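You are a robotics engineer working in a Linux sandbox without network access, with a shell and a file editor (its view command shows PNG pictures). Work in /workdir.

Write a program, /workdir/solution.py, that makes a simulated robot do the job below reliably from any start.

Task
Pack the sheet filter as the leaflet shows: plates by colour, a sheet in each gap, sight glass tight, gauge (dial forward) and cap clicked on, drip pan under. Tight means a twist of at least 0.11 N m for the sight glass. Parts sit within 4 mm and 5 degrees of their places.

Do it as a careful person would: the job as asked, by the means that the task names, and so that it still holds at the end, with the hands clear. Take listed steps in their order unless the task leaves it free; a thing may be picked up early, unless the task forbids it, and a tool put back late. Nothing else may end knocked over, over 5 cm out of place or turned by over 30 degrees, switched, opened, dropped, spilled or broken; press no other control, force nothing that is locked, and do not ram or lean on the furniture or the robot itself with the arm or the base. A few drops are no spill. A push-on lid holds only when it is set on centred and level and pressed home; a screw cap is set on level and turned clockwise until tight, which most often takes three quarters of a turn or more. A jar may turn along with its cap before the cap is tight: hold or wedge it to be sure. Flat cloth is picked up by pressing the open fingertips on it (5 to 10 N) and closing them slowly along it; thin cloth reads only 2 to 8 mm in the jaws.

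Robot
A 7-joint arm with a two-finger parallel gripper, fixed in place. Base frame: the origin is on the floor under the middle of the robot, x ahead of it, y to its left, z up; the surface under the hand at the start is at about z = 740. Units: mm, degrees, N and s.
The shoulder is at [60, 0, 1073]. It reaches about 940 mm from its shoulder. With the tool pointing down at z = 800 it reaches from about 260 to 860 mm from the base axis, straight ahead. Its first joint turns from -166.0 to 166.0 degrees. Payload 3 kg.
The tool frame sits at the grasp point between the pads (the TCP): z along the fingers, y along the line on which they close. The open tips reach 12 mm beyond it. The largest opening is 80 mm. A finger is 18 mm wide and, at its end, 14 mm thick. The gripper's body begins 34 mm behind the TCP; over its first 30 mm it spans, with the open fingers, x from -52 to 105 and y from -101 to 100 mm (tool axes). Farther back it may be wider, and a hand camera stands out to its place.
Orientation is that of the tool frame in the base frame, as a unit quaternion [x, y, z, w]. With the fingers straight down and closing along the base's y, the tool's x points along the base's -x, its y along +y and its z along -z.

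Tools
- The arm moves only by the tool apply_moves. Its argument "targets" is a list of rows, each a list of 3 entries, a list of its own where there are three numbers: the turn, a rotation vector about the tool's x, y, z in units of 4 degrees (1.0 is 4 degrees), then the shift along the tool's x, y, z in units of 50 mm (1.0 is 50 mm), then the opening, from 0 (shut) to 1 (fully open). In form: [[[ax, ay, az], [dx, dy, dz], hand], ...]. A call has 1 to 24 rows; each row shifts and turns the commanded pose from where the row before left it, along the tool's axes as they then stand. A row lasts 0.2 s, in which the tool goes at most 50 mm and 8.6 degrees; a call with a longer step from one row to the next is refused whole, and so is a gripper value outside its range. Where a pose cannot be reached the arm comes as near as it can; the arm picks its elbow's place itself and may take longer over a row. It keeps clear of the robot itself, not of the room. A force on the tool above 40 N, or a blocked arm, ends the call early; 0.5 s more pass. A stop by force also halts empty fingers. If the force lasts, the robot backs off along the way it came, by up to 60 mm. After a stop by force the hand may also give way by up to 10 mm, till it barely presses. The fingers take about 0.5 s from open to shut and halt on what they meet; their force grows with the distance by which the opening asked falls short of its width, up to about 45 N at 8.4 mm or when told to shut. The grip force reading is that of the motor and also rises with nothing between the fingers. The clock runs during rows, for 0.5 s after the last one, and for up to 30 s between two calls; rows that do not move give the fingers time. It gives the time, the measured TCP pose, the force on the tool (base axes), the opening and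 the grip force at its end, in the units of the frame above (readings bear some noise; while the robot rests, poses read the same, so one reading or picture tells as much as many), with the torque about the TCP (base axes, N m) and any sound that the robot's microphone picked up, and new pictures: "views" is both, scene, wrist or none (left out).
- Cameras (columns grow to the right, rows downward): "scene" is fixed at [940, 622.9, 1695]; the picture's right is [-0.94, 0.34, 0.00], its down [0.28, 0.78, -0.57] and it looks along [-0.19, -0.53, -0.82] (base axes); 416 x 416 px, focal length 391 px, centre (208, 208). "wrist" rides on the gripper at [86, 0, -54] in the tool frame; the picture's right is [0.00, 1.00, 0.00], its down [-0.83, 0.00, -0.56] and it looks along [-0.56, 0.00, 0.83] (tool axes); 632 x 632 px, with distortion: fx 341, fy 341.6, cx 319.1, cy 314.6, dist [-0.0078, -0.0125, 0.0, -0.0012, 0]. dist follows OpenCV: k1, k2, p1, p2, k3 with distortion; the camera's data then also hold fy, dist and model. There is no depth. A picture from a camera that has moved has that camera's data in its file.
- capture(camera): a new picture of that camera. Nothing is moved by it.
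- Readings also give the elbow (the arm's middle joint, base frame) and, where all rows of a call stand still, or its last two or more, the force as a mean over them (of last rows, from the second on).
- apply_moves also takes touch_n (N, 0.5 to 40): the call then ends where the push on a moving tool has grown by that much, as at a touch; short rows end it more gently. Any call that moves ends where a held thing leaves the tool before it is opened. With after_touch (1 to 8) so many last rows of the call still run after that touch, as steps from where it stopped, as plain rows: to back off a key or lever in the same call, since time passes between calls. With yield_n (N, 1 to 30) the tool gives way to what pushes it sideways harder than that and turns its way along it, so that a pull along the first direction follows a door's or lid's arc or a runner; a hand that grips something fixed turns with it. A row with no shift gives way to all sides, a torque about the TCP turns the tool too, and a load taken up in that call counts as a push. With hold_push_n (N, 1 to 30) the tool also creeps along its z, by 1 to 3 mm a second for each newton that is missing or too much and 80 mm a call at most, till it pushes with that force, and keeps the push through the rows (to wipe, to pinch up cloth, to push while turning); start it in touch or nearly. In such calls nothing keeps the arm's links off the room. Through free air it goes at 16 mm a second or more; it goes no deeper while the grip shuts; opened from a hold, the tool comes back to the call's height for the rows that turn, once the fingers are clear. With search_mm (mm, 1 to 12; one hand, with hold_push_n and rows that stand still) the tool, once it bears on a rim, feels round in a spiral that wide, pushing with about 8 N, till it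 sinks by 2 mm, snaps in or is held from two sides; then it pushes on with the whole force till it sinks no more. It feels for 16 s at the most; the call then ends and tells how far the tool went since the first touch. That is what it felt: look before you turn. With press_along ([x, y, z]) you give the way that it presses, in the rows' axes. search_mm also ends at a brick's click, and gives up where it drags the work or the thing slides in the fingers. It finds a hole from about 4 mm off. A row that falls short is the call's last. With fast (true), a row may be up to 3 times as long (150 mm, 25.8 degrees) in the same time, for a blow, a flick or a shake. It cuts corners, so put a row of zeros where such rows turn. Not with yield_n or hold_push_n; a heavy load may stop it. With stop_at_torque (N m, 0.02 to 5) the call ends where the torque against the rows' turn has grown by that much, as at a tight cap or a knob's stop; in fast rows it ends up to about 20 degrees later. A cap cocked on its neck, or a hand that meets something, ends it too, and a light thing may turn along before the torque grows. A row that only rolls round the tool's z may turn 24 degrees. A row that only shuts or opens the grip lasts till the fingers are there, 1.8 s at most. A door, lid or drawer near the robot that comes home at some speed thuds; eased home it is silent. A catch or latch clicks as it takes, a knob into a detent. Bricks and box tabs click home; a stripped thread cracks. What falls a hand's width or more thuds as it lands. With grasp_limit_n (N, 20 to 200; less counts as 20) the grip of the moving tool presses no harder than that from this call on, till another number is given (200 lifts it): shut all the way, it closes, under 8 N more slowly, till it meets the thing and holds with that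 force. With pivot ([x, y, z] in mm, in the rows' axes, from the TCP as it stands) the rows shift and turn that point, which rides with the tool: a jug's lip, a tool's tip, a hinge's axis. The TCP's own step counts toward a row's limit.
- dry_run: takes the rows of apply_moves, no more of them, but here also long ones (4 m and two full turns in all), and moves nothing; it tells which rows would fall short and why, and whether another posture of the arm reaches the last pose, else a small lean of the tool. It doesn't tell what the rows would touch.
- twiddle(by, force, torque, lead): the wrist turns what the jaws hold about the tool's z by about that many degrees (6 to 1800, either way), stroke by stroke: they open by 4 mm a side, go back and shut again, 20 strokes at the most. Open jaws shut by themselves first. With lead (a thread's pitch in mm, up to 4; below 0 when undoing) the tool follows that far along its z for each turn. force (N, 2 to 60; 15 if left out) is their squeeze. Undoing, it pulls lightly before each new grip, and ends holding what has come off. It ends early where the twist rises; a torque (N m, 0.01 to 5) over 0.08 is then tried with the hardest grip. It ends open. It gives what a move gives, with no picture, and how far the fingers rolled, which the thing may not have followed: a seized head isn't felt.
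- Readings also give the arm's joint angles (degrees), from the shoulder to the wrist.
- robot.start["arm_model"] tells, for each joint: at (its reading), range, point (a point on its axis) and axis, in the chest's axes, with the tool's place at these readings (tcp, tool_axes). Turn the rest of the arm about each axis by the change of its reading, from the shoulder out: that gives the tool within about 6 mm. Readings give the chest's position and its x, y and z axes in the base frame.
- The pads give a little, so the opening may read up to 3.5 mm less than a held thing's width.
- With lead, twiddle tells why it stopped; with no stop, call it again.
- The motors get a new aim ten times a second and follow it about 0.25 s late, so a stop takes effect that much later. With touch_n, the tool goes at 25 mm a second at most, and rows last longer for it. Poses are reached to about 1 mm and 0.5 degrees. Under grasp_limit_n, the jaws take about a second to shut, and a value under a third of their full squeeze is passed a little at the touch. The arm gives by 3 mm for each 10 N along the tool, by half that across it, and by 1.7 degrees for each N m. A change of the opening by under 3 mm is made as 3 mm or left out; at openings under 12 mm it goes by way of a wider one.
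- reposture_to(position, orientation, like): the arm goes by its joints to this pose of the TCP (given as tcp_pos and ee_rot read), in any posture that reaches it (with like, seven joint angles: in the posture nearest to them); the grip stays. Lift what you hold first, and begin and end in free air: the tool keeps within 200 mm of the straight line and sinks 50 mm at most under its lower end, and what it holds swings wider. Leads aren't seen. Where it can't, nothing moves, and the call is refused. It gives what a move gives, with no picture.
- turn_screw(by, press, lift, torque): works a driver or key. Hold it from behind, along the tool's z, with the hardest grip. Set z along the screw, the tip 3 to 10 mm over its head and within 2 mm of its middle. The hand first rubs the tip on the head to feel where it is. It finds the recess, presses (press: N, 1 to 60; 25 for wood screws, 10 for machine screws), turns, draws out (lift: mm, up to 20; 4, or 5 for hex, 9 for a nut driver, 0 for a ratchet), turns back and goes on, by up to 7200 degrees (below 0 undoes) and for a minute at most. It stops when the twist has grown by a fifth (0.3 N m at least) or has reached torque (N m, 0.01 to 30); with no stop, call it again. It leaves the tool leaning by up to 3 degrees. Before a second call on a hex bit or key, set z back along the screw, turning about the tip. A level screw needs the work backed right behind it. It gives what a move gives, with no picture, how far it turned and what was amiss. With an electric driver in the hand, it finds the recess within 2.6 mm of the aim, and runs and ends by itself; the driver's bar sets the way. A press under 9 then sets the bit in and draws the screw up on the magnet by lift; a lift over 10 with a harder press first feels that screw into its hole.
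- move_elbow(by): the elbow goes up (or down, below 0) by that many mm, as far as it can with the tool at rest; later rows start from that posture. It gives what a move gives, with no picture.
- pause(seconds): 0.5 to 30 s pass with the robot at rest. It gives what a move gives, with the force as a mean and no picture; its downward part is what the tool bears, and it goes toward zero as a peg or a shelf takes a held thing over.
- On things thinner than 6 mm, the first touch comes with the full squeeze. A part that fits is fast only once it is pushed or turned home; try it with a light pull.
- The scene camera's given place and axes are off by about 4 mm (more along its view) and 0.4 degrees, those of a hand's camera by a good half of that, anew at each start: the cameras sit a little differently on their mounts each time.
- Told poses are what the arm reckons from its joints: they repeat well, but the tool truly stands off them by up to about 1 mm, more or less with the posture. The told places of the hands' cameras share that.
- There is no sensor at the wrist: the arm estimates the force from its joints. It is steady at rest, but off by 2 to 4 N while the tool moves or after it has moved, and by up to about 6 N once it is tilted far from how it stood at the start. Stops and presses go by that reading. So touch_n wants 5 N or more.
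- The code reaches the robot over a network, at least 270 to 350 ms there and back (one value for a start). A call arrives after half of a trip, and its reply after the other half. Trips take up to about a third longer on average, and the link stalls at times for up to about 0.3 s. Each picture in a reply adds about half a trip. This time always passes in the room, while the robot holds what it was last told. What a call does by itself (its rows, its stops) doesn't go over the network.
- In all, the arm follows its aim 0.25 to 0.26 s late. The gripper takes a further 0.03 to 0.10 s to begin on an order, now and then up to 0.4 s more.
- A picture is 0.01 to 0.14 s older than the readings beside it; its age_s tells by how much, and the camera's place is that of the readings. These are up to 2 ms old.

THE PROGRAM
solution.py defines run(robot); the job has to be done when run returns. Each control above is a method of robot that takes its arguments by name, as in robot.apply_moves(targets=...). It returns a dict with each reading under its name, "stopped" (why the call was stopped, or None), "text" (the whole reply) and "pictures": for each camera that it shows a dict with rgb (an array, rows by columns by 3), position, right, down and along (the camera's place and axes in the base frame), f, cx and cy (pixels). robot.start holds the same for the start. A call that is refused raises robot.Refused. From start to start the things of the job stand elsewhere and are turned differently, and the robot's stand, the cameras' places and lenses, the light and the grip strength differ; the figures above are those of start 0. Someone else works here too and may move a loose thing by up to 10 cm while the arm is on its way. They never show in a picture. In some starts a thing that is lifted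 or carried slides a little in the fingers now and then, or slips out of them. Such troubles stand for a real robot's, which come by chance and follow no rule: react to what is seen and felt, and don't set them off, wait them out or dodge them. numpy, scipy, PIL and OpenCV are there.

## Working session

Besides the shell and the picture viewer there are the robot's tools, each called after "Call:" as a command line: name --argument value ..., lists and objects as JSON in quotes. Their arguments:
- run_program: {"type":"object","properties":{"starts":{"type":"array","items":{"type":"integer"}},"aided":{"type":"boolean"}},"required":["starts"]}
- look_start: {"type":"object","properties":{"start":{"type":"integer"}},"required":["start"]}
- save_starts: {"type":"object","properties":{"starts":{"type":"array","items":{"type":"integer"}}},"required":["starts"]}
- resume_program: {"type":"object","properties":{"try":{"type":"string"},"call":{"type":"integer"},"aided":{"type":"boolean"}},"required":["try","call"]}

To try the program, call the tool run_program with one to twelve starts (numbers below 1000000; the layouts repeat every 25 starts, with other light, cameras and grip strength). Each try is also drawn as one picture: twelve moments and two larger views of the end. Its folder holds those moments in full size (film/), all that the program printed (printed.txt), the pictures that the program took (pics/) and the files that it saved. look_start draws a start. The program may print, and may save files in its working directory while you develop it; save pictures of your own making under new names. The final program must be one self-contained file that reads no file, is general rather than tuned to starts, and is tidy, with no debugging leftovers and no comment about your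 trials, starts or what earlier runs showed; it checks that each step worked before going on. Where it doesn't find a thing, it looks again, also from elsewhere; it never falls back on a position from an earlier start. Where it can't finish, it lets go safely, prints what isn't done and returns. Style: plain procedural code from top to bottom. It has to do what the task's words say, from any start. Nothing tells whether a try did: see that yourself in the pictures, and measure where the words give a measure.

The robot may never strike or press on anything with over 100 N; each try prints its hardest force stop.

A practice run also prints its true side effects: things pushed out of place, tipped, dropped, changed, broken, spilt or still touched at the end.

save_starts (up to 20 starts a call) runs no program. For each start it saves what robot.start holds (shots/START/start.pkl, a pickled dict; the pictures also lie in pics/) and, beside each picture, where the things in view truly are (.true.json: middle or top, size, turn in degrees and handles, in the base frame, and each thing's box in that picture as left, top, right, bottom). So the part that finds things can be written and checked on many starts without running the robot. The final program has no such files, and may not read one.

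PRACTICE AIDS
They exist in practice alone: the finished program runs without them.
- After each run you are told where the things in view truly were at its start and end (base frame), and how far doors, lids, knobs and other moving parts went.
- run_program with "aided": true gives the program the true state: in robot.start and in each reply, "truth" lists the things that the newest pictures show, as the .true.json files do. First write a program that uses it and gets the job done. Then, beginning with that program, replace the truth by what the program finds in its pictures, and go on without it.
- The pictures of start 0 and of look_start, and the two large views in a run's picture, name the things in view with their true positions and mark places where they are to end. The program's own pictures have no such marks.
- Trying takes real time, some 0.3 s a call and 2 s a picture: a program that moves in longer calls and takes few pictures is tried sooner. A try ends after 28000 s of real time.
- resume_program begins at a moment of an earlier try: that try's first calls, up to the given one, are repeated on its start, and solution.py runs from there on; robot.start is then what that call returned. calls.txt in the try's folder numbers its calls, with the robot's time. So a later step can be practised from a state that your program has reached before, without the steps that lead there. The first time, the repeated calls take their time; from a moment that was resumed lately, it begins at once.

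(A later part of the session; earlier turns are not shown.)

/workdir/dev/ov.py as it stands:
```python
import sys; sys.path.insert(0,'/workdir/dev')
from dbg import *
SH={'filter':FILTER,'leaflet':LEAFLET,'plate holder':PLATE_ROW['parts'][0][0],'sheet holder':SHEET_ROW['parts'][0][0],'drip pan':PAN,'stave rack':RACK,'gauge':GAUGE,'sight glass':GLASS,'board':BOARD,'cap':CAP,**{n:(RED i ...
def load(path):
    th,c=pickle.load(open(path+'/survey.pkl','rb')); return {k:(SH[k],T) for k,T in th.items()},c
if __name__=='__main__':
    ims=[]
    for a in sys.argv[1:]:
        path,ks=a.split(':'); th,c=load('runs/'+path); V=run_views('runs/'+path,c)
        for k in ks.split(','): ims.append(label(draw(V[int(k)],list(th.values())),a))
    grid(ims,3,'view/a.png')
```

```bash
cd /workdir; f=runs/053_start1113/log.txt; n=$(grep -n "FAULT sheet 4" $f | head -1 | cut -d: -f1); tail -n +$n $f | grep -v "capture wrist" | cut -c1-150 | sed 's/mean force.*//; s/ q \[[^]]*\]//' | sed -n '8,42p'; f=runs/053_start1108/log.txt; echo;  n=$(grep -n "passed its limit" $f | head -1 | cut -d: -f1); sed -n "$((n-16)),$((n+2))p" $f | grep -v "capture wrist" | cut -c1-150 | sed 's/mean force.*//; s/ q \[[^]]*\]//'
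```

```text
  [266] 559.5 apply n2  [698.0, 4.7, 1117.3] F [-1.6, -2.1, 3.3] w 13.0 0.2 
  [267] 561.2 apply n4  [706.7, 5.4, 1166.3] F [-0.6, 0.4, 0.6] w 13.0 0.0
  [268] 563.1 apply n2  [706.9, 5.6, 1166.5] F [-0.3, 0.4, 0.5] w 80.0 0.0 
  [269] 565.6 repos n0  [670.1, 6.7, 1309.2] F [0.8, -1.5, 2.9] w 80.0 0.1
  [270] 570.6 repos n0  [547.3, -46.7, 1098.8] F [-0.8, 0.5, 1.6] w 80.0 0.2
  [271] 572.0 repos n0  [541.0, -45.8, 989.1] F [-1.4, 0.0, 0.8] w 80.0 0.1
  [274] 574.4 apply n2  [540.4, -45.8, 988.4] F [-0.8, -1.3, 0.3] w 80.0 0.1 
  [275] 576.0 repos n0  [548.1, -47.6, 1065.3] F [0.0, 0.7, 2.9] w 80.0 0.0
  [276] 579.2 repos n0  [654.5, 18.0, 1249.1] F [-0.8, -1.0, 1.0] w 80.0 0.0
  [278] 583.3 repos n0  [654.7, -13.5, 1248.2] F [1.2, -1.3, 3.5] w 80.0 0.1
confirm2 sheet 4 moved [3.7 1.4] colour 0.07 0.19 [-236.6 -131.6  271.7] yaw 4.7 tilt 1.3
  [280] 586.2 repos n0  [628.8, 2.1, 1319.8] F [0.2, -1.5, 3.6] w 80.0 0.0
sheet 4 0.88 [-233.1 -132.4    9.1] yaw -174.8 tilt 0.4
  [282] 592.8 repos n0  [653.9, 17.8, 985.2] F [0.5, -0.8, 2.5] w 80.0 0.0
  [284] 596.8 repos n0  [654.3, -13.4, 984.9] F [0.6, 0.1, 1.9] w 80.0 0.1
confirm2 sheet 4 moved [1.5 0.4] colour 0.93 0.93 [-233.7 -131.9   10.4] yaw -174.9 tilt 0.1
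off 292.2 5.1
plan sheet 4: direct 62 best 62 of 1 here 190 there 144
  [286] 599.6 apply n2  [654.3, -13.4, 984.9] F [0.8, 0.2, 1.9] w 23.6 0.0 
  [287] 603.9 repos n0  [706.1, 5.1, 904.1] F [-0.1, -0.9, 1.4] w 23.6 0.0
confirm1 sheet 4 moved [0.4 0.1] colour 0.76 0.95 [-233.3 -131.7   10.4] yaw 5.1 tilt 0.1
  [289] 605.6 apply n1  [702.1, 5.1, 884.9] F [0.0, -1.2, 2.1] w 23.6 0.1
  [290] 607.7 apply n3 {'touch_n': 8} [697.2, 4.9, 854.6] F [1.7, -0.1, 1.7] w 23.6 0.1
  [291] 609.1 apply n2  [697.2, 4.6, 854.7] F [1.8, 0.1, 2.0] w 3.6 25.0 
took sheet 4 lean 10 drop 16 o24
  [292] 611.6 apply n8  [696.8, 4.5, 993.9] F [1.4, -0.3, 2.6] w 3.0 24.3
  [293] 612.8 repos n0  [699.0, 4.1, 1016.6] F [0.1, 0.7, 1.2] w 3.0 24.7
  [294] 615.4 repos n0  [569.5, 260.5, 1044.6] F [0.4, -0.8, 0.3] w 3.2 25.0
  [295] 616.5 repos n0  [568.6, 263.6, 1031.3] F [3.0, 6.0, 15.0] w 3.2 24.9
in hand sheet 4 0.48 [2.1 0.  8.5] [-0.1  9.5 -0. ]
  [297] 619.2 apply n2  [568.9, 260.7, 1032.7] F [2.0, -0.2, 2.6] w 0.0 19.9 stopped in row 2: the held thing left the
  [298] 621.1 apply n1  [567.0, 262.4, 1011.9] F [-0.2, -1.1, 2.4] w 0.0 19.8
  [299] 626.2 apply n12 {'touch_n': 8} [566.8, 263.3, 914.6] F [0.7, -1.1, 2.7] w 0.0 19.7 stopped in row 12: the forc
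TROUBLE the sheet 4 slipped out of the fingers
  [300] 627.2 apply n1  [566.8, 263.3, 914.6] F [0.7, -1.1, 2.2] w 0.0 19.7 

  [349] 679.0 repos n0  [611.6, 187.0, 1024.7] F [-0.5, -1.2, -3.0] w 3.5 42.9
in hand sheet 5 0.86 [-0.2 -0.2 -0.1] [ 0.2 -0.1 -0.2]
  [351] 680.7 apply n1  [611.6, 186.7, 1024.0] F [0.0, -0.8, -2.2] w 3.5 43.1
  [352] 681.8 apply n1  [612.3, 188.7, 1018.1] F [-4.9, 0.4, 26.8] w 3.5 43.0
  [353] 683.2 apply n11 {'touch_n': 8} [613.2, 189.8, 1018.7] F [-0.2, -0.1, 6.2] w 3.5 42.9 stopped in row 2: the force
  [354] 684.3 apply n1  [613.0, 189.1, 1017.9] F [-0.1, 3.8, 29.8] w 3.5 43.5
  [355] 685.6 apply n11 {'touch_n': 8} [614.5, 190.3, 1018.4] F [-3.6, 0.4, 4.4] w 3.5 42.9 stopped in row 2: the force 
set down left 118.6 over 134.8
  [356] 686.8 apply n1  [610.9, 187.3, 1022.8] F [-0.7, -1.4, -2.5] w 3.5 42.9
in hand sheet 5 0.96 [-0.  -0.  -0.1] [ 0.2  0.2 -0. ]
  [358] 688.4 apply n1  [611.3, 188.2, 1022.1] F [-1.6, -1.8, -3.0] w 3.5 43.0
  [359] 689.5 apply n1  [611.7, 190.0, 1018.0] F [-4.2, -1.1, 29.1] w 3.5 43.7
  [360] 690.8 apply n11 {'touch_n': 8} [612.9, 190.4, 1018.5] F [-0.7, -2.1, 4.3] w 3.5 43.0 stopped in row 2: the force
  [361] 691.9 apply n1  [612.6, 191.0, 1017.7] F [-2.2, 1.3, 29.2] w 3.5 42.8
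  [362] 693.2 apply n11 {'touch_n': 8} [613.4, 191.2, 1018.3] F [-0.5, -0.9, 6.8] w 3.5 43.1 stops so far: 1, the hardes
TROUBLE the arm ran into something (stopped in row 2: the force on the tool passed its limit at 43 N (the readings are from after the stop); the comma
  [363] 694.5 apply n1  [613.7, 191.4, 1040.7] F [-0.3, -0.7, -2.9] w 3.5 42.9 stops so far: 1, the hardest at 43 N
```

```bash
cd /workdir; wc -l dev/src/*.py; cat dev/src/j_handling.py
```

```text
  137 dev/src/a_geometry.py
  180 dev/src/b_shapes.py
  133 dev/src/c_arm.py
  157 dev/src/d_motion.py
   88 dev/src/e_pictures.py
   94 dev/src/f_fitting.py
  173 dev/src/g_search.py
  113 dev/src/h_survey.py
  171 dev/src/i_grips.py
  280 dev/src/j_handling.py
  262 dev/src/k_steps.py
   26 dev/src/z_dev.py
 1814 total


# ---------------------------------------------------------------- taking and placing

def confirm(job, name, views, play, least, doubts=()):
    """Whether the pictures show a thing about where it is thought to be, or off that by one of the doubts.
    If so, its pose is brought up to date."""
    (shape, T), others = job["things"][name], others_than(job, name)
    seen, share = max((refine(views, shape, T @ doubt, others, play, (10, 7, 4, 3, 2))
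                       for doubt in (pose(), *doubts)), key=lambda found: found[1])
    note(job, f"confirm{len(views)} {name} moved {np.round(apart(seen, T), 1)} colour {colour_share(views, shape, seen, others):.2f}", share, seen)
    keep(job, "confirm", views[-1], name, seen, T)
    if share < least or name in PLATES and colour_share(views, shape, seen, others) < 0.3:
        return False
    job["things"][name] = shape, seen
    return True


def find_dial(job, views):
    """Turns the gauge's model round if the pictures show the dark back where the dial should be."""
    T, evidence = job["things"]["gauge"][1], 0
    for view in views:
        prepare(view, [])
        facing = unit(view["eye"][:3, 3] - carry(T, 52 * Z)) @ T[:3, 1]
        face = carry(T @ flat(0, 11 * np.sign(facing), 52), rod(12, 0 * Y, 0.1 * Y))
        column, row = np.round(project(view, face[in_sight(view, face, others_than(job, "gauge"))])).astype(int).T
        evidence += facing ** 3 * (view["colours"][COLOURS.index("black"), row, column] / 255 - 0.4).sum()
    log(job, f"dial {evidence:.1f}")
    job["things"]["gauge"] = GAUGE, T @ flat(0, 0, 0, 180 * (evidence < -0.3))


def locate(job, name):
    """Looks at a thing from two sides. If it isn't where it was, searches for it and looks at it again."""
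    square_up(job, name)
    shape = job["things"][name][0]
    set_opening(job, 80)
    distances = 3 * shape["radius"] * np.array([1, 1.25, 1.6]) + 60 * (shape["radius"] < 70)
    for searched in (False, True):
        centre = middle_of(job, name)
        views = look_round(job, centre, distances, (-45, 45), name=name)
        if confirm(job, name, views, shape["play"], 0.55, shape["doubts"]) or searched:
            break
        find(job, name, shape, views + [look_at(job, centre, (330, 400), pitch=80)], centre, 150)
    if shape is GAUGE:
        find_dial(job, views)
    square_up(job, name)


def come_in(job, name, tool, aside):
    """Feels the way down to a tool pose from a little above it. The pose counts as hindered unless it is reached."""
    job["hindered"].append(tool)
    slide(job, way_out(job, tool, 30, aside))
    if aside and feel_to(job, way_out(job, tool, 17, aside)) > 2.5 or feel_to(job, tool) > 2.5:
        raise Trouble(f"something is in the fingers' way to the {name}")
    job["hindered"].pop()


def go_out(job, aside=0):
    tool = job["aim"]
    for distance in (17, 50) if aside else (50,):
        slide(job, way_out(job, tool, distance, aside), 15)


def close_in(job, name, grip):
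    """Brings the open fingers round a thing, after a last look at it from close by."""
    set_opening(job, grip["opening"])
    travel(job, way_out(job, job["things"][name][1] @ grip["pose"], 50, grip["aside"]))
    if not confirm(job, name, [take_picture(job)], (3, 3, 0, 0, 0, 3), 0.4):
        raise Trouble(f"the {name} is not where it was")
    come_in(job, name, job["things"][name][1] @ grip["pose"], grip["aside"])


def take_hold(job, name, grip):
    close_in(job, name, grip)
    set_opening(job, 0)
    if not has_hold(job, grip["thickness"]):
        set_opening(job, grip["opening"])
        raise Trouble(f"the fingers missed the {name}")
    shape, T = job["things"].pop(name)
    job["held"] = grip | dict(name=name, shape=shape, pose=inverse(grip["pose"]), origin=T)


def check_hold(job):
    if not has_hold(job, job["held"]["thickness"]):
        raise Trouble(f"the {job['held']['name']} slipped out of the fingers")


def carrying(job, goal, height=0):
    """The tool pose that brings the held thing to a pose, or to a height above it."""
    return raised(goal @ inverse(job["held"]["pose"]), height)


def fit_in_hand(view, shape, expected, others):
    """The pose of a held thing, which may have slid and turned between the pads, and how well it fits."""
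    tool, best = view["tool"], (-np.inf, 0, expected)
    down, closing, dial = unit(-tool[2, :3] * (1, 0, 1)), tool[:3, 1], expected[:3, 1]
    axes, play = tool[:3, :3], (1.5, 0.3, 1.5, 0.3, 2, 0.3)
    if shape is GAUGE and abs(dial @ closing) < 0.5:
        axes, play = np.c_[np.cross(closing, dial), closing, dial], (1.5, 0.3, 1, 0.3, 0.5, 3)
    for sunk, angle in [(sunk, angle) for sunk in range(0, 22, 3) for angle in (0, -4, 4, -9, 9, -15, 15)]:
        guess = tool @ pose(sunk * down, turn(Y, angle)) @ inverse(tool) @ expected
        T, share = refine([view], shape, guess, others, play, (14, 8, 5, 3, 2), axes)
        merit = share - 0.003 * sum(apart(T, expected)) - 0.08 * bool(sunk or angle)
        if merit > best[0]:
            best = merit, share, T
        if best[0] > 0.85:
            break
    return best[1:]


def look_in_hand(job):
    """Sees how the thing sits between the fingers, in case it has slid."""
    check_hold(job)
    view, held = take_picture(job), job["held"]
    share, T = fit_in_hand(view, held["shape"], view["tool"] @ held["pose"], list(job["things"].values()))
    log(job, f"in hand {held['name']} {share:.2f} {(c := inverse(view['tool']) @ T @ inverse(held['pose']))[:3, 3].round(1)} {rotation_vector(c[:3, :3]).round(1)}")
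    keep(job, "hand", view, held["name"], T, view["tool"] @ held["pose"])
    if share > 0.3:
        held["pose"] = inverse(view["tool"]) @ T


def release(job):
    """Eases off, opens the fingers a little and draws the hand back."""
    held, job["held"] = job["held"], None
    job["things"][held["name"]] = held["shape"], tool_pose(job) @ held["pose"]
    slide(job, raised(job["aim"], np.clip((tool_pose(job) - job["aim"])[2, 3], 0, 1.5)))
    set_opening(job, held["thickness"] + held["shape"]["release"])
    go_out(job, held["aside"])


def set_down(job, goal, nudges=((0, 0),), slack=9, ledge=TABLE):
    """Lowers the held thing to a pose, or till the fingertips are at the height of a ledge. If it meets something on
    the way, lifts it and tries again a little aside."""
    for x, y in nudges:
        look_in_hand(job)
        aim, lift = goal @ flat(x, y, 0), job["held"]["shape"]["lift"]
        slide(job, carrying(job, aim, lift))
        slide(job, carrying(job, aim, lift - 22))
        tips = carry(carrying(job, aim), box(-9, 9, 0, 0, 12, 12))[:, 2].min()
        left = feel_to(job, carrying(job, aim, max(-1.5, ledge - tips)))
        check_hold(job)
        log(job, f"set down left {left:.1f} over {height_over(job, goal):.1f}")
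        if left < slack:
            return
        slide(job, carrying(job, aim, lift))
    raise Trouble(f"the {job['held']['name']} doesn't go down")


def let_go(job):
    """Frees the hand after trouble. A thing that is still held is put back where it came from."""
    held = job["held"]
    if held and has_hold(job, held["thickness"]):
        home = job["homes"].get(held["name"], held["origin"])
        try:
            slide(job, raised(job["aim"], 25))
            travel(job, carrying(job, home, held["shape"]["lift"]))
            set_down(job, home, ((0, 0), (1, 0), (-1, 0)))
        except Trouble:
            feel_to(job, raised(job["aim"], TABLE + 15 - job["aim"][2, 3]))
    if held:
        release(job)
    else:
        back_off(job)


def move(job, name, take, place, target, finish=set_down):
    """Takes a thing, carries it to a pose unless it sits there already, and fits it there."""
    there = misplacement(job, name, target)[0] < 8
    take_hold(job, name, take)
    log(job, f"took {name} lean {take['lean']} drop {take['drop']} o{take['opening']}")
    held = job["held"]
    held.update(pose=inverse(place["pose"]), origin=held["origin"] @ take["pose"] @ inverse(place["pose"]))
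    if not there or apart(held["origin"], target)[1] > 8:
        slide(job, raised(job["aim"], held["shape"]["lift"]), 20)
        check_hold(job)
        travel(job, carrying(job, target, held["shape"]["lift"]))
    finish(job, target)
    release(job)


def drag(job, name, grip, shift):
    """Presses the fingers on a thing and draws it, with whatever lies on it, along the table."""
    names, tool = on_top_of(job, name), job["things"][name][1] @ grip["pose"]
    log(job, f"room: drag {names} {(inverse(on_filter(job, 0, 0, 0))[:3, :3] @ shift).round()} lean {grip['lean']}")
    set_opening(job, grip["opening"])
    travel(job, way_out(job, tool, 50, grip["aside"]))
    come_in(job, name, raised(tool, 3), grip["aside"])
    push = dict(press_along=(-tool[2, :3]).tolist())
    send(job, rest_rows(job, 6), hold_push_n=8, **push)
    start = job["aim"] = tool_pose(job)
    slide(job, pose(shift) @ start, 4, hold_push_n=8, **push)
    send(job, rest_rows(job, 5), hold_push_n=1, **push)
    job["aim"] = tool_pose(job)
    job["things"] = shifted(job, names, (job["aim"] - start)[:3, 3] * (1, 1, 0))["things"]
    slide(job, raised(job["aim"], 3))
    go_out(job, grip["aside"])


def set_aside(job, other, name, wanted, ease):
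    """Sets another part down where it leaves a thing as easy to take as is hoped for."""
    locate(job, other)
    shape, T = job["things"][other]
    here = rate_grips(job, other, T, shape["grips"])
    ways = [(*link(here, rate_grips(job, other, stand, shape["grips"], need=2)), stand)
            for stand in free_stands(job, other)]
    for _, take, place, stand in sorted(ways, key=lambda way: way[0]):
        if take and ease_of(job | dict(things=job["things"] | {other: (shape, stand)}), name, wanted) >= ease:
            log(job, f"room: aside {other} {_:.0f}")
            return move(job, other, take, place, stand)
    raise Trouble(f"the {other} can't be set aside")


def make_room(job, name, goal):
    """Makes a thing easier to take: draws it, or its holder, along the table, or sets a part beside it aside.
    If none of that promises a hold, draws it towards open table."""
    wanted = rate_grips(job, name, goal, job["things"][name][0]["grips"], True)
    options = [(ease_of(shifted(job, on_top_of(job, base), shift), name, wanted), drag, base, grip, shift)
               for base in job["things"] if name in on_top_of(job, base) for grip, shift in plan_drags(job, base)]
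    for other in [other for other in job["left"][-3:] if other != name and other in job["things"]]:
        without = job | dict(things={key: thing for key, thing in job["things"].items() if key != other})
        hope = 0.7 * ease_of(without, name, wanted)
        options.append((hope, set_aside, other, name, wanted, hope))
    ease = ease_of(job, name, wanted)
    options = [option for option in options if option[0] > ease] or [
        (gain, drag, name, grip, shift) for grip, shift in plan_drags(job, name)
        if (gain := openness(shifted(job, [name], shift), name) - openness(job, name)) > 1]
    if not options:
        raise Trouble(f"there is no way to hold the {name}")
    _, action, *details = max(options, key=lambda option: option[0])
    action(job, *details)


def misplacement(job, name, goal):
    """How far a thing is from its place, and by what angle it is turned. Round things may face any way, and a sheet
    is judged by the part of it that shows."""
    shape, T = job["things"][name]
    angle = angle_between(T[:3, 2], goal[:3, 2]) if shape is GLASS or shape is CAP else apart(T, goal)[1]
    spot = 105 * Z if shape is SHEET else shape["middle"]
    return np.linalg.norm(carry(T, spot) - carry(goal, spot)), angle


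def pan_on_its_way(job):
    """Whether the pan stands in line with the gap under the filter. Once it is well inside, the gap guides it."""
    local = inverse(on_filter(job, 0, 0, 0)) @ job["things"]["drip pan"][1]
    limit = 15 if local[1, 3] > -135 else 6
    return PAN_ENTRY - 8 < local[1, 3] < 0 and abs(local[0, 3]) < limit and abs(yaw_of(local)) < 0.7 * limit


def in_place(job, name, goal):
    distance, angle = misplacement(job, name, goal)
    log(job, f"off {distance:.1f} {angle:.1f}")
    return pan_on_its_way(job) if name == "drip pan" else distance < 3.2 and angle < 4


def bring(job, name, goal, finish, most_lean=180):
    """Gets a thing to its place, beginning anew from wherever it is seen after anything goes wrong."""
    reason = f"the {name} is not seen in its place"
    for _ in range(10):
        fitted = finish in (slot_in, set_down)
        try:
            cost, take, place, target = plan_move(job, name, goal, most_lean)
            if np.isinf(cost):
                make_room(job, name, goal)
            elif target is not goal:
                move(job, name, take, place, target)
            else:
                move(job, name, take, place, goal, finish)
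                fitted = True
                seen = name not in SHEETS and confirm(job, name, [take_picture(job)], (0.6,) * 5 + (2,), 0.4)
                if seen and in_place(job, name, goal):
                    job["things"][name] = job["things"][name][0], goal
                    return
        except Trouble as trouble:
            log(job, "TROUBLE", trouble)
            reason = str(trouble)
            let_go(job)
        locate(job, name)
        if fitted and in_place(job, name, goal):
            return
    raise Trouble(reason)
```

```bash
cd /workdir; cat dev/src/k_steps.py
```

```text
# ---------------------------------------------------------------- the steps

def slot_in(job, goal):
    """Lowers a plate into its slot, or a sheet into its gap."""
    held, nudges = job["held"], ((0, 0), (0.9, 0), (-0.9, 0), (0, 2), (0, -2))
    if held["shape"] is SHEET:
        set_down(job, goal, nudges, ledge=TABLE + 146.5)
        held["pose"] = inverse(tool_pose(job)) @ goal
    else:
        set_down(job, goal, nudges, 5)


def press(job, rows, force, **options):
    """Pushes the held thing straight down with a steady force."""
    send(job, rest_rows(job, rows), hold_push_n=force, press_along=(-job["aim"][2, :3]).tolist(), **options)
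    job["aim"] = tool_pose(job)
    check_hold(job)


def height_over(job, goal):
    return (tool_pose(job) @ job["held"]["pose"])[2, 3] - goal[2, 3]


def seat(job, goal):
    """Lowers the held thing onto its stud or into its socket, and feels round for that if it comes down on the rim."""
    for x, y in NUDGES:
        look_in_hand(job)
        if height_over(job, goal) > 10:
            slide(job, carrying(job, goal @ flat(x, y, 0), job["held"]["shape"]["lift"]))
            slide(job, carrying(job, goal @ flat(x, y, 0), 18), 15)
        feel_to(job, raised(job["aim"], min(0, 3 - height_over(job, goal))), 7)
        log(job, f"touches at {height_over(job, goal):.1f}")
        if height_over(job, goal) > 8:
            press(job, 12, 9, search_mm=4)
        if height_over(job, goal) < 8:
            return
        slide(job, raised(job["aim"], 30), 15)
    raise Trouble(f"the {job['held']['name']} doesn't find its seat")


def click_on(job, goal):
    """Presses the held thing home till it clicks, or till it holds against a light pull."""
    for _ in range(3):
        job["clicked"] = False
        seat(job, goal)
        for force in (14, 22, 30):
            if not job["clicked"]:
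                press(job, 8, force)
        press(job, 8, 1)
        if job["clicked"] or slide(job, raised(job["aim"], 8), 4, touch_n=6) and height_over(job, goal) < 2.5:
            return
        log(job, f"no snap at {height_over(job, goal):.1f}")
        slide(job, raised(job["aim"], 30), 15)
    raise Trouble(f"the {job['held']['name']} doesn't click on")


def click_gauge_on(job, goal):
    """Once it has clicked, the gauge no longer turns. Held by its rim it may sit askew, so it is first set loosely
    into its socket and taken anew by its faces."""
    name, faces = "gauge", [grip for grip in GAUGE["grips"] if grip["thickness"] < 30]
    if job["held"]["thickness"] > 30:
        seat(job, goal)
        release(job)
        locate(job, name)
        ways = rate_grips(job, name, job["things"][name][1], faces)
        if not ways or misplacement(job, name, goal)[0] > 12:
            raise Trouble("the gauge doesn't stay in its socket")
        take_hold(job, name, link(ways, ways)[1])
    if height_over(job, goal) < 10:
        look_in_hand(job)
        slide(job, carrying(job, goal, height_over(job, goal)), 1)
    click_on(job, goal)


def screw_on(job, goal):
    """Sets the sight glass on its stud and turns it clockwise till it has twice held against the full twist."""
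    seat(job, goal)
    stops = 0
    for _ in range(6):
        job["reply"] = job["robot"].twiddle(by=720, force=20, torque=0.25, lead=1.6)
        job["aim"], job["hand"] = tool_pose(job), width(job) / 80
        stops = stops + 1 if "torque" in str(job["reply"]["stopped"]) else 0
        if stops == 2:
            return
    raise Trouble("the sight glass doesn't come tight")


def rate_strokes(job, grips, poses, need):
    """The cost of taking the pan from the first of its poses to each of the others, for grips of one opening.

    The hand has to be able to draw back anywhere on that way."""
    tools = poses @ np.array([grip["pose"] for grip in grips])[:, None]
    opening, asides = grips[0]["opening"], np.array([grip["aside"] for grip in grips])[:, None]
    along = rate_paths(job, tools, opening, ("drip pan",), need)
    for distance in (8, 17, 34, 50):
        some = np.flatnonzero(np.isfinite(along[:, 2]))
        back = way_out(job, tools[some], distance, asides[some])
        along[some] = np.maximum(along[some], rate_paths(job, back, opening, ("drip pan",), need))
    return along[:, 1:]


def plan_stroke(job, travelled, need=1.0):
    """The grip, or the press of the fingers, that takes the pan furthest along its way under the filter, and how far.

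    As the hand draws back it steps away from the filter, as far as the pan's front wall lets it."""
    start, best = job["things"]["drip pan"][1], (-np.inf, None, None)
    stops = np.linspace(travelled, PAN_HOME, int(abs(PAN_HOME - travelled) / 3) + 2)
    poses = np.array([start] + [on_filter(job, 0, y, 1) for y in stops])
    choice = [grip | dict(aside=12 if y < -50 else np.clip(y + 28, 0, 12))
              for grip in PAN["grips"] + PAN_PUSHES + pad_grips(job, "drip pan") for y in [grip["pose"][1, 3]]]
    for opening in {grip["opening"] for grip in choice}:
        alike = [grip for grip in choice if grip["opening"] == opening]
        for grips in (alike[k:k + 1000] for k in range(0, len(alike), 1000)):
            for grip, costs in zip(grips, rate_strokes(job, grips, poses, need)):
                count = np.isfinite(costs).sum()
                merit = (count + 5 * (count == len(stops))) / (100 + costs[count - 1] + 2 * grip["cost"])
                if count > 1 and merit > best[0]:
                    best = merit, grip, stops[count - 1]
    if best[1] is None and need < -3:
        raise Trouble("there is no room to move the drip pan on")
    return best[1:] if best[1] else plan_stroke(job, travelled, need - 1.5)


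def clear_entry(job):
    """Pushes the empty sheet holder a little aside if its end stands where the pan has to go in."""
    shape, T = job["things"]["sheet holder"]
    lane = np.vstack([carry(on_filter(job, 0, y, 0), PAN["at"]) for y in (PAN_ENTRY, PAN_ENTRY + 50)])
    gaps = [distance_to([(shape, T @ flat(-shift, 0, 0))], lane).min() for shift in range(40)]
    if gaps[0] > 4:
        return
    shift = next((shift for shift, gap in enumerate(gaps) if gap > 12), 40)
    paths = np.array([[drawn_back(T @ push), T @ push, T @ flat(-shift - 15, 0, 0) @ push] for push in HOLDER_PUSHES])
    cost = rate_paths(job, paths[:, :2], 0)[:, -1] + rate_paths(job, paths, 0, ("sheet holder",))[:, -1]
    if np.isinf(cost.min()):
        raise Trouble("the sheet holder is in the drip pan's way")
    above, beside, end = paths[cost.argmin()]
    log(job, f"room: push holder {shift} {cost.min().round()} {HOLDER_PUSHES[cost.argmin()][:3, 1:].T.round(1).tolist()}")
    set_opening(job, 0)
    travel(job, above)
    if feel_to(job, beside) < 2.5:
        job["things"]["sheet holder"] = shape, T @ flat(feel_to(job, end, 12) - shift, 0, 0)
    slide(job, pose(8 * T[:3, 0]) @ drawn_back(job["aim"], 4))
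    go_out(job)


def fetch_pan(job):
    bring(job, "drip pan", on_filter(job, 0, PAN_ENTRY, 0), set_down)


def fittings_bar_pan(job):
    """Whether the gauge and the sight glass, once they are on, would keep the arm from fetching the pan."""
    fitted = {name: (shape, on_filter(job, *PLACES[name]))
              for name, shape in (("gauge", GAUGE), ("sight glass", GLASS), ("cap", CAP))}
    later = job | dict(things=job["things"] | fitted)
    ends = job["things"]["drip pan"][1], on_filter(job, 0, PAN_ENTRY, 0)
    return np.isinf(link(*[rate_grips(later, "drip pan", T, PAN["grips"], need=3) for T in ends])[0])


def make_stroke(job, grip, end):
    """Moves the pan along its way: held in the jaws, drawn by the fingers pressed on it, or pushed by its knob."""
    name, goal = "drip pan", on_filter(job, 0, end, 0)
    missing = (goal - job["things"][name][1])[:3, 3] * (1, 1, 0)
    if grip["thickness"]:
        take_hold(job, name, grip)
        slide(job, carrying(job, goal @ flat(0, -missing @ goal[:3, 1], 1.5)), 5)
        feel_to(job, carrying(job, goal, 1.5))
        slide(job, raised(job["aim"], -1.5))
        release(job)
    elif grip["opening"] == PAD_OPENING:
        drag(job, name, grip, missing)
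    else:
        close_in(job, name, grip)
        feel_to(job, goal @ grip["pose"])
        job["things"][name] = PAN, tool_pose(job) @ inverse(grip["pose"])
        go_out(job, grip["aside"])


def slide_pan_under(job):
    """Sets the pan down in front of the filter and moves it in, changing the hold as often as the room demands."""
    name, slack, reason = "drip pan", 1, "the drip pan doesn't go under"
    locate(job, name)
    for _ in range(30):
        travelled = (inverse(on_filter(job, 0, 0, 0)) @ job["things"][name][1])[1, 3]
        try:
            if not pan_on_its_way(job):
                fetch_pan(job)
                continue
            if travelled > PAN_HOME - min(slack, 3):
                return
            grip, end = plan_stroke(job, travelled)
            log(job, f"stroke {travelled:.0f} to {end:.0f} grip {grip['pose'][:3, 3].round()} lean {grip['lean']} o{grip['opening']}")
            make_stroke(job, grip, end)
            slack += 0.4 * (end > PAN_HOME - 1)
            if confirm(job, name, [take_picture(job)], (4, 4, 0, 0, 0, 3), 0.55, PAN["doubts"]):
                continue
        except Trouble as trouble:
            log(job, "TROUBLE", trouble)
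            reason, slack = str(trouble), slack + 0.4
            if job["held"]:
                release(job)
            let_go(job)
        locate(job, name)
    raise Trouble(reason)


def fit_part(job, name):
    """One step of the leaflet."""
    goal = on_filter(job, *PLACES[name])
    if name in PLATES + SHEETS:
        bring(job, name, goal, slot_in, most_lean=40)
    elif name == "gauge":
        clear_entry(job)
        if fittings_bar_pan(job):
            locate(job, "drip pan")
            fetch_pan(job)
        locate(job, "sight glass")
        locate(job, name)
        bring(job, name, goal, click_gauge_on)
    elif name == "sight glass":
        locate(job, name)
        bring(job, name, goal, screw_on, most_lean=0)
    elif name == "cap":
        job["things"].setdefault(name, (CAP, job["things"]["board"][1] @ flat(0, 70, 7)))
        locate(job, name)
        bring(job, name, goal, click_on, most_lean=60)
    else:
        slide_pan_under(job)


def insist(job, step, *details):
    """Does a step. If it fails, frees the hand and does it once more."""
    try:
        step(job, *details)
    except (Trouble, job["robot"].Refused) as trouble:  # DEVAS
        log(job, "TROUBLE again:", trouble)
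        let_go(job)
        step(job, *details)


def run(robot):
    start = robot.start
    job = dict(robot=robot, reply=start, arm=make_arm(start), things={}, homes={}, floor=TABLE + 265, held=None,
               hand=1.0, clicked=False, hindered=[], correction=np.eye(4), left=list(PLACES))
    rest = job["aim"] = tool_pose(job)
    job["mount"] = inverse(rest) @ camera_pose(start["pictures"]["wrist"])
    job["balance"] = white_balance(start["pictures"]["wrist"])
    try:
        insist(job, survey)
        while job["left"]:
            insist(job, fit_part, job["left"][0])
            job["left"].pop(0)
        print("The filter is packed.")
    except (Trouble, robot.Refused) as trouble:
        print(f"Stopped: {trouble}. Not done: {', '.join(job['left'])}.")
    try:
        if job["held"]:
            let_go(job)
        insist(job, travel, raised(rest, 60))
    except (Trouble, robot.Refused) as trouble:
        print(f"The hand stays where it is: {trouble}.")
```

```bash
cd /workdir; cat dev/src/d_motion.py; cat dev/kv.py; ls runs | tail -15
```

```text
# ---------------------------------------------------------------- moving

def tool_pose(job):
    return pose(job["reply"]["tcp_pos"], Rotation.from_quat(job["reply"]["ee_rot"]).as_matrix())


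def width(job):
    return job["reply"]["grip_width"]


def send(job, rows, **options):
    job["reply"] = job["robot"].apply_moves(targets=rows, **options)
    job["clicked"] |= "snap" in str(job["reply"].get("heard"))
    if job["reply"]["stopped"]:
        job["aim"] = tool_pose(job)
        if any(word in job["reply"]["stopped"] for word in ("blocked", "limit")):
            raise Trouble(f"the arm ran into something ({job['reply']['stopped']})")
    return job["reply"]["stopped"]


def rest_rows(job, count):
    return [[[0, 0, 0], [0, 0, 0], job["hand"]]] * count


def line_rows(job, start, goal, step, swing=8.0):
    """Rows along the straight line between two tool poses."""
    distance, angle = apart(start, goal)
    count = int(max(distance / step, angle / swing)) + 1
    stops = [between(start, goal, k / count) for k in range(count + 1)]
    moves = [inverse(a) @ b for a, b in zip(stops, stops[1:])]
    return [[(rotation_vector(m[:3, :3]) / 4).tolist(), (m[:3, 3] / 50).tolist(), job["hand"]] for m in moves]


def slide(job, goal, step=30.0, **options):
    """Moves the tool along a straight line. Gives the reason if it was stopped."""
    rows, job["aim"] = line_rows(job, job["aim"], goal, step), goal
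    for k in range(0, len(rows), 24):
        stopped = send(job, rows[k:k + 24], **options)
        if stopped:
            return stopped
    return None


def set_opening(job, opening, **options):
    job["hand"] = float(np.clip(opening / 80, 0, 1))
    send(job, rest_rows(job, 2), **options)


def has_hold(job, thickness):
    return max(0.8, thickness - 4.5) < width(job) < thickness + 3


def feel_to(job, goal, force=8):
    """Moves straight to a pose unless something is in the way. Gives the distance that is left.

    The force reading drifts, so a touch counts only if it comes again at the same place."""
    start, last = job["aim"], np.inf
    for _ in range(8):
        if not slide(job, goal, 10, touch_n=force):
            return 0.0
        left = apart(tool_pose(job), goal)[0]
        if left < 2.5 or abs(left - last) < 2 or job["held"] and not has_hold(job, job["held"]["thickness"]):
            break
        last = left
        slide(job, between(goal, start, min(1, (left + 4) / apart(start, goal)[0])))
    return left


def back_off(job):
    """Moves the empty hand a short way, to where it has the most room."""
    here, ways = tool_pose(job), unit(np.mgrid[-1:2, -1:2, -1:2].reshape(3, -1).T)
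    poses = np.array([pose(distance * way) @ here for way in ways for distance in (8, 16, 24, 32)])
    joints, reached = solve_joints(job["arm"], poses, np.tile(job["reply"]["joint angles"], (len(poses), 1)), 14)
    room = np.where(reached, clearance(job, joints, width(job)), -np.inf).reshape(-1, 4)
    merit = np.minimum(room, 20).mean(1) + room.min(1).clip(None, 0) - ways @ here[:3, 2]
    job["aim"] = here
    feel_to(job, poses[4 * merit.argmax() + 3], 15)


def carried_points(job):
    """Points on the held thing, in the tool frame."""
    if not job["held"]:
        return None
    corners, edges = job["held"]["shape"]["corners"], job["held"]["shape"]["at"]
    return carry(job["held"]["pose"], np.vstack([corners[::1 + len(corners) // 40], edges[:50]]))


def spare_room(job, route):
    """By how much each place of a route is wider than wanted; less is wanted near the route's ends."""
    joints = np.vstack([np.linspace(a, b, int(np.abs(b - a).max() / 1.5) + 3) for a, b in zip(route, route[1:])])
    room = clearance(job, joints, width(job), load=carried_points(job))
    gone = np.r_[0, np.linalg.norm(np.diff(tool_poses(job["arm"], joints)[:, :3, 3], axis=0), axis=1).cumsum()]
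    return room - np.minimum(22, np.minimum(room[0] + 0.2 * gone, room[-1] + 0.2 * (gone[-1] - gone)))


def tightened(job, route):
    """A detour, pulled as straight as the room allows."""
    for share in (1, 0.5, 0.5, 0.5, 0.25, 0.25, 0.25):
        for k in range(1, len(route) - 1):
            trial = route.copy()
            trial[k] += share * ((route[k - 1] + route[k + 1]) / 2 - route[k])
            if spare_room(job, trial).min() > -3:
                route = trial
    return route


def plan_route(job, goal):
    """Postures by way of which the arm gets to a posture: straight, swung up from the shoulder, or by a detour."""
    start, up, dice = np.array(job["reply"]["joint angles"]), -np.eye(7)[1], np.random.default_rng(0)
    routes = [[start, goal]]
    for lift in (2, 4, 6, 9, 13, 18, 26, 38):
        routes += [[start, (start + goal) / 2 + lift * up, goal], [start, goal + lift * up, goal],
                   [start, start + lift * up, goal], [start, start + lift * up, goal + lift * up, goal]]
    detour = start + np.outer((0, 0.02, 0.1, 0.9, 0.98, 1), goal - start) + np.outer((0, 1, 8, 8, 1, 0), up)
    low, high = job["arm"]["limits"].T
    least, spare = np.inf, None
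    for attempt in range(600):
        route = np.array(routes[attempt] if attempt < len(routes) else detour)
        if attempt >= len(routes):
            route[dice.integers(1, 5)] += dice.uniform(0.2, 1.5) * dice.normal(size=7) * (5, 4, 0, 7, 3, 6, 6)
        if not ((low < route) & (route < high)).all():
            continue
        room = spare_room(job, route)
        if room.min() > -3:
            return list((route if attempt < len(routes) else tightened(job, route))[1:])
        if attempt >= len(routes) and np.square(np.minimum(room, 0)).sum() < least:
            detour, least, spare = route, np.square(np.minimum(room, 0)).sum(), room.min()
    if spare is None or spare < -9:
        raise Trouble("there is no free way for the arm")
    return list(detour[1:])


def swing_to(job, joints, goal=None, splits=3):
    """One move by the joints; made in halves if the robot refuses it whole."""
    goal = tool_poses(job["arm"], joints[None])[0] if goal is None else goal
    try:
        job["reply"] = job["robot"].reposture_to(position=goal[:3, 3].tolist(), like=joints.tolist(),
                                                 orientation=Rotation.from_matrix(goal[:3, :3]).as_quat().tolist())
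    except job["robot"].Refused as refusal:
        if splits == 0:
            raise Trouble(f"the arm can't get there ({refusal})")
        swing_to(job, (joints + job["reply"]["joint angles"]) / 2, splits=splits - 1)
        return swing_to(job, joints, goal, splits - 1)
    job["aim"] = tool_pose(job) if job["reply"]["stopped"] else goal
    if job["reply"]["stopped"]:
        raise Trouble(f"the arm was stopped on its way ({job['reply']['stopped']})")


def travel(job, goal):
    """Brings the tool to a pose, clear of all that is known to be on the table."""
    joints, reached = solve_joints(job["arm"], goal[None], plain_postures(job["arm"], goal[None]), 30)
    if not reached[0]:
        raise Trouble("a pose is out of reach")
    route = plan_route(job, joints[0])
    for stop in route:
        swing_to(job, stop, goal if stop is route[-1] else None)
"""kv.py run [idx,...]: list or draw kept fits"""
import sys; sys.path.insert(0,'/workdir/dev')
from ov import *
def kept(path):
    out=[]
    with open(path+'/kept.pkl','rb') as f:
        while True:
            try: out.append(pickle.load(f))
            except EOFError: return out
def getall(run):
    path='/workdir/runs/'+run; th,c=load(path); V=run_views(path,c); L=read(path)
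    # call number ignoring refusals
    n=0; num={}
    for i,(nm,k,r) in enumerate(L):
        if i and not isinstance(r,str): n+=1
        num[i]=n
    for v in V: v['n']=num[v['call']]
    K=kept(path)
    return [(tag,max((v for v in V if v['n']<=n),key=lambda v:v['n']),name,poses,{k:(SH[k],T) for k,T in t.items()}) for tag,n,name,poses,t in K],V
if __name__=='__main__':
    K,V=getall(sys.argv[1])
    if len(sys.argv)==2: print(' | '.join(f"{i}:{k[0][0]} {k[2].replace(' plate','').replace('sheet ','s')} [{k[1]['n']}]" for i,k in enumerate(K)))
    else:
        ims=[label(draw(K[i][1],[(SH[K[i][2]],K[i][3][0])]),f"{i} {K[i][0]} {K[i][2]}") for i in map(int,sys.argv[2].split(','))]
        grid(ims,min(3,len(ims)),'/workdir/view/a.png')
052_start1103
052_start1104
052_start1105
052_start1106
052_start1107
052_start1111
052_start1114
052_start1122
052_start1147
053_start1108
053_start1110
053_start1112
053_start1113
053_start1115
053_start1116
```

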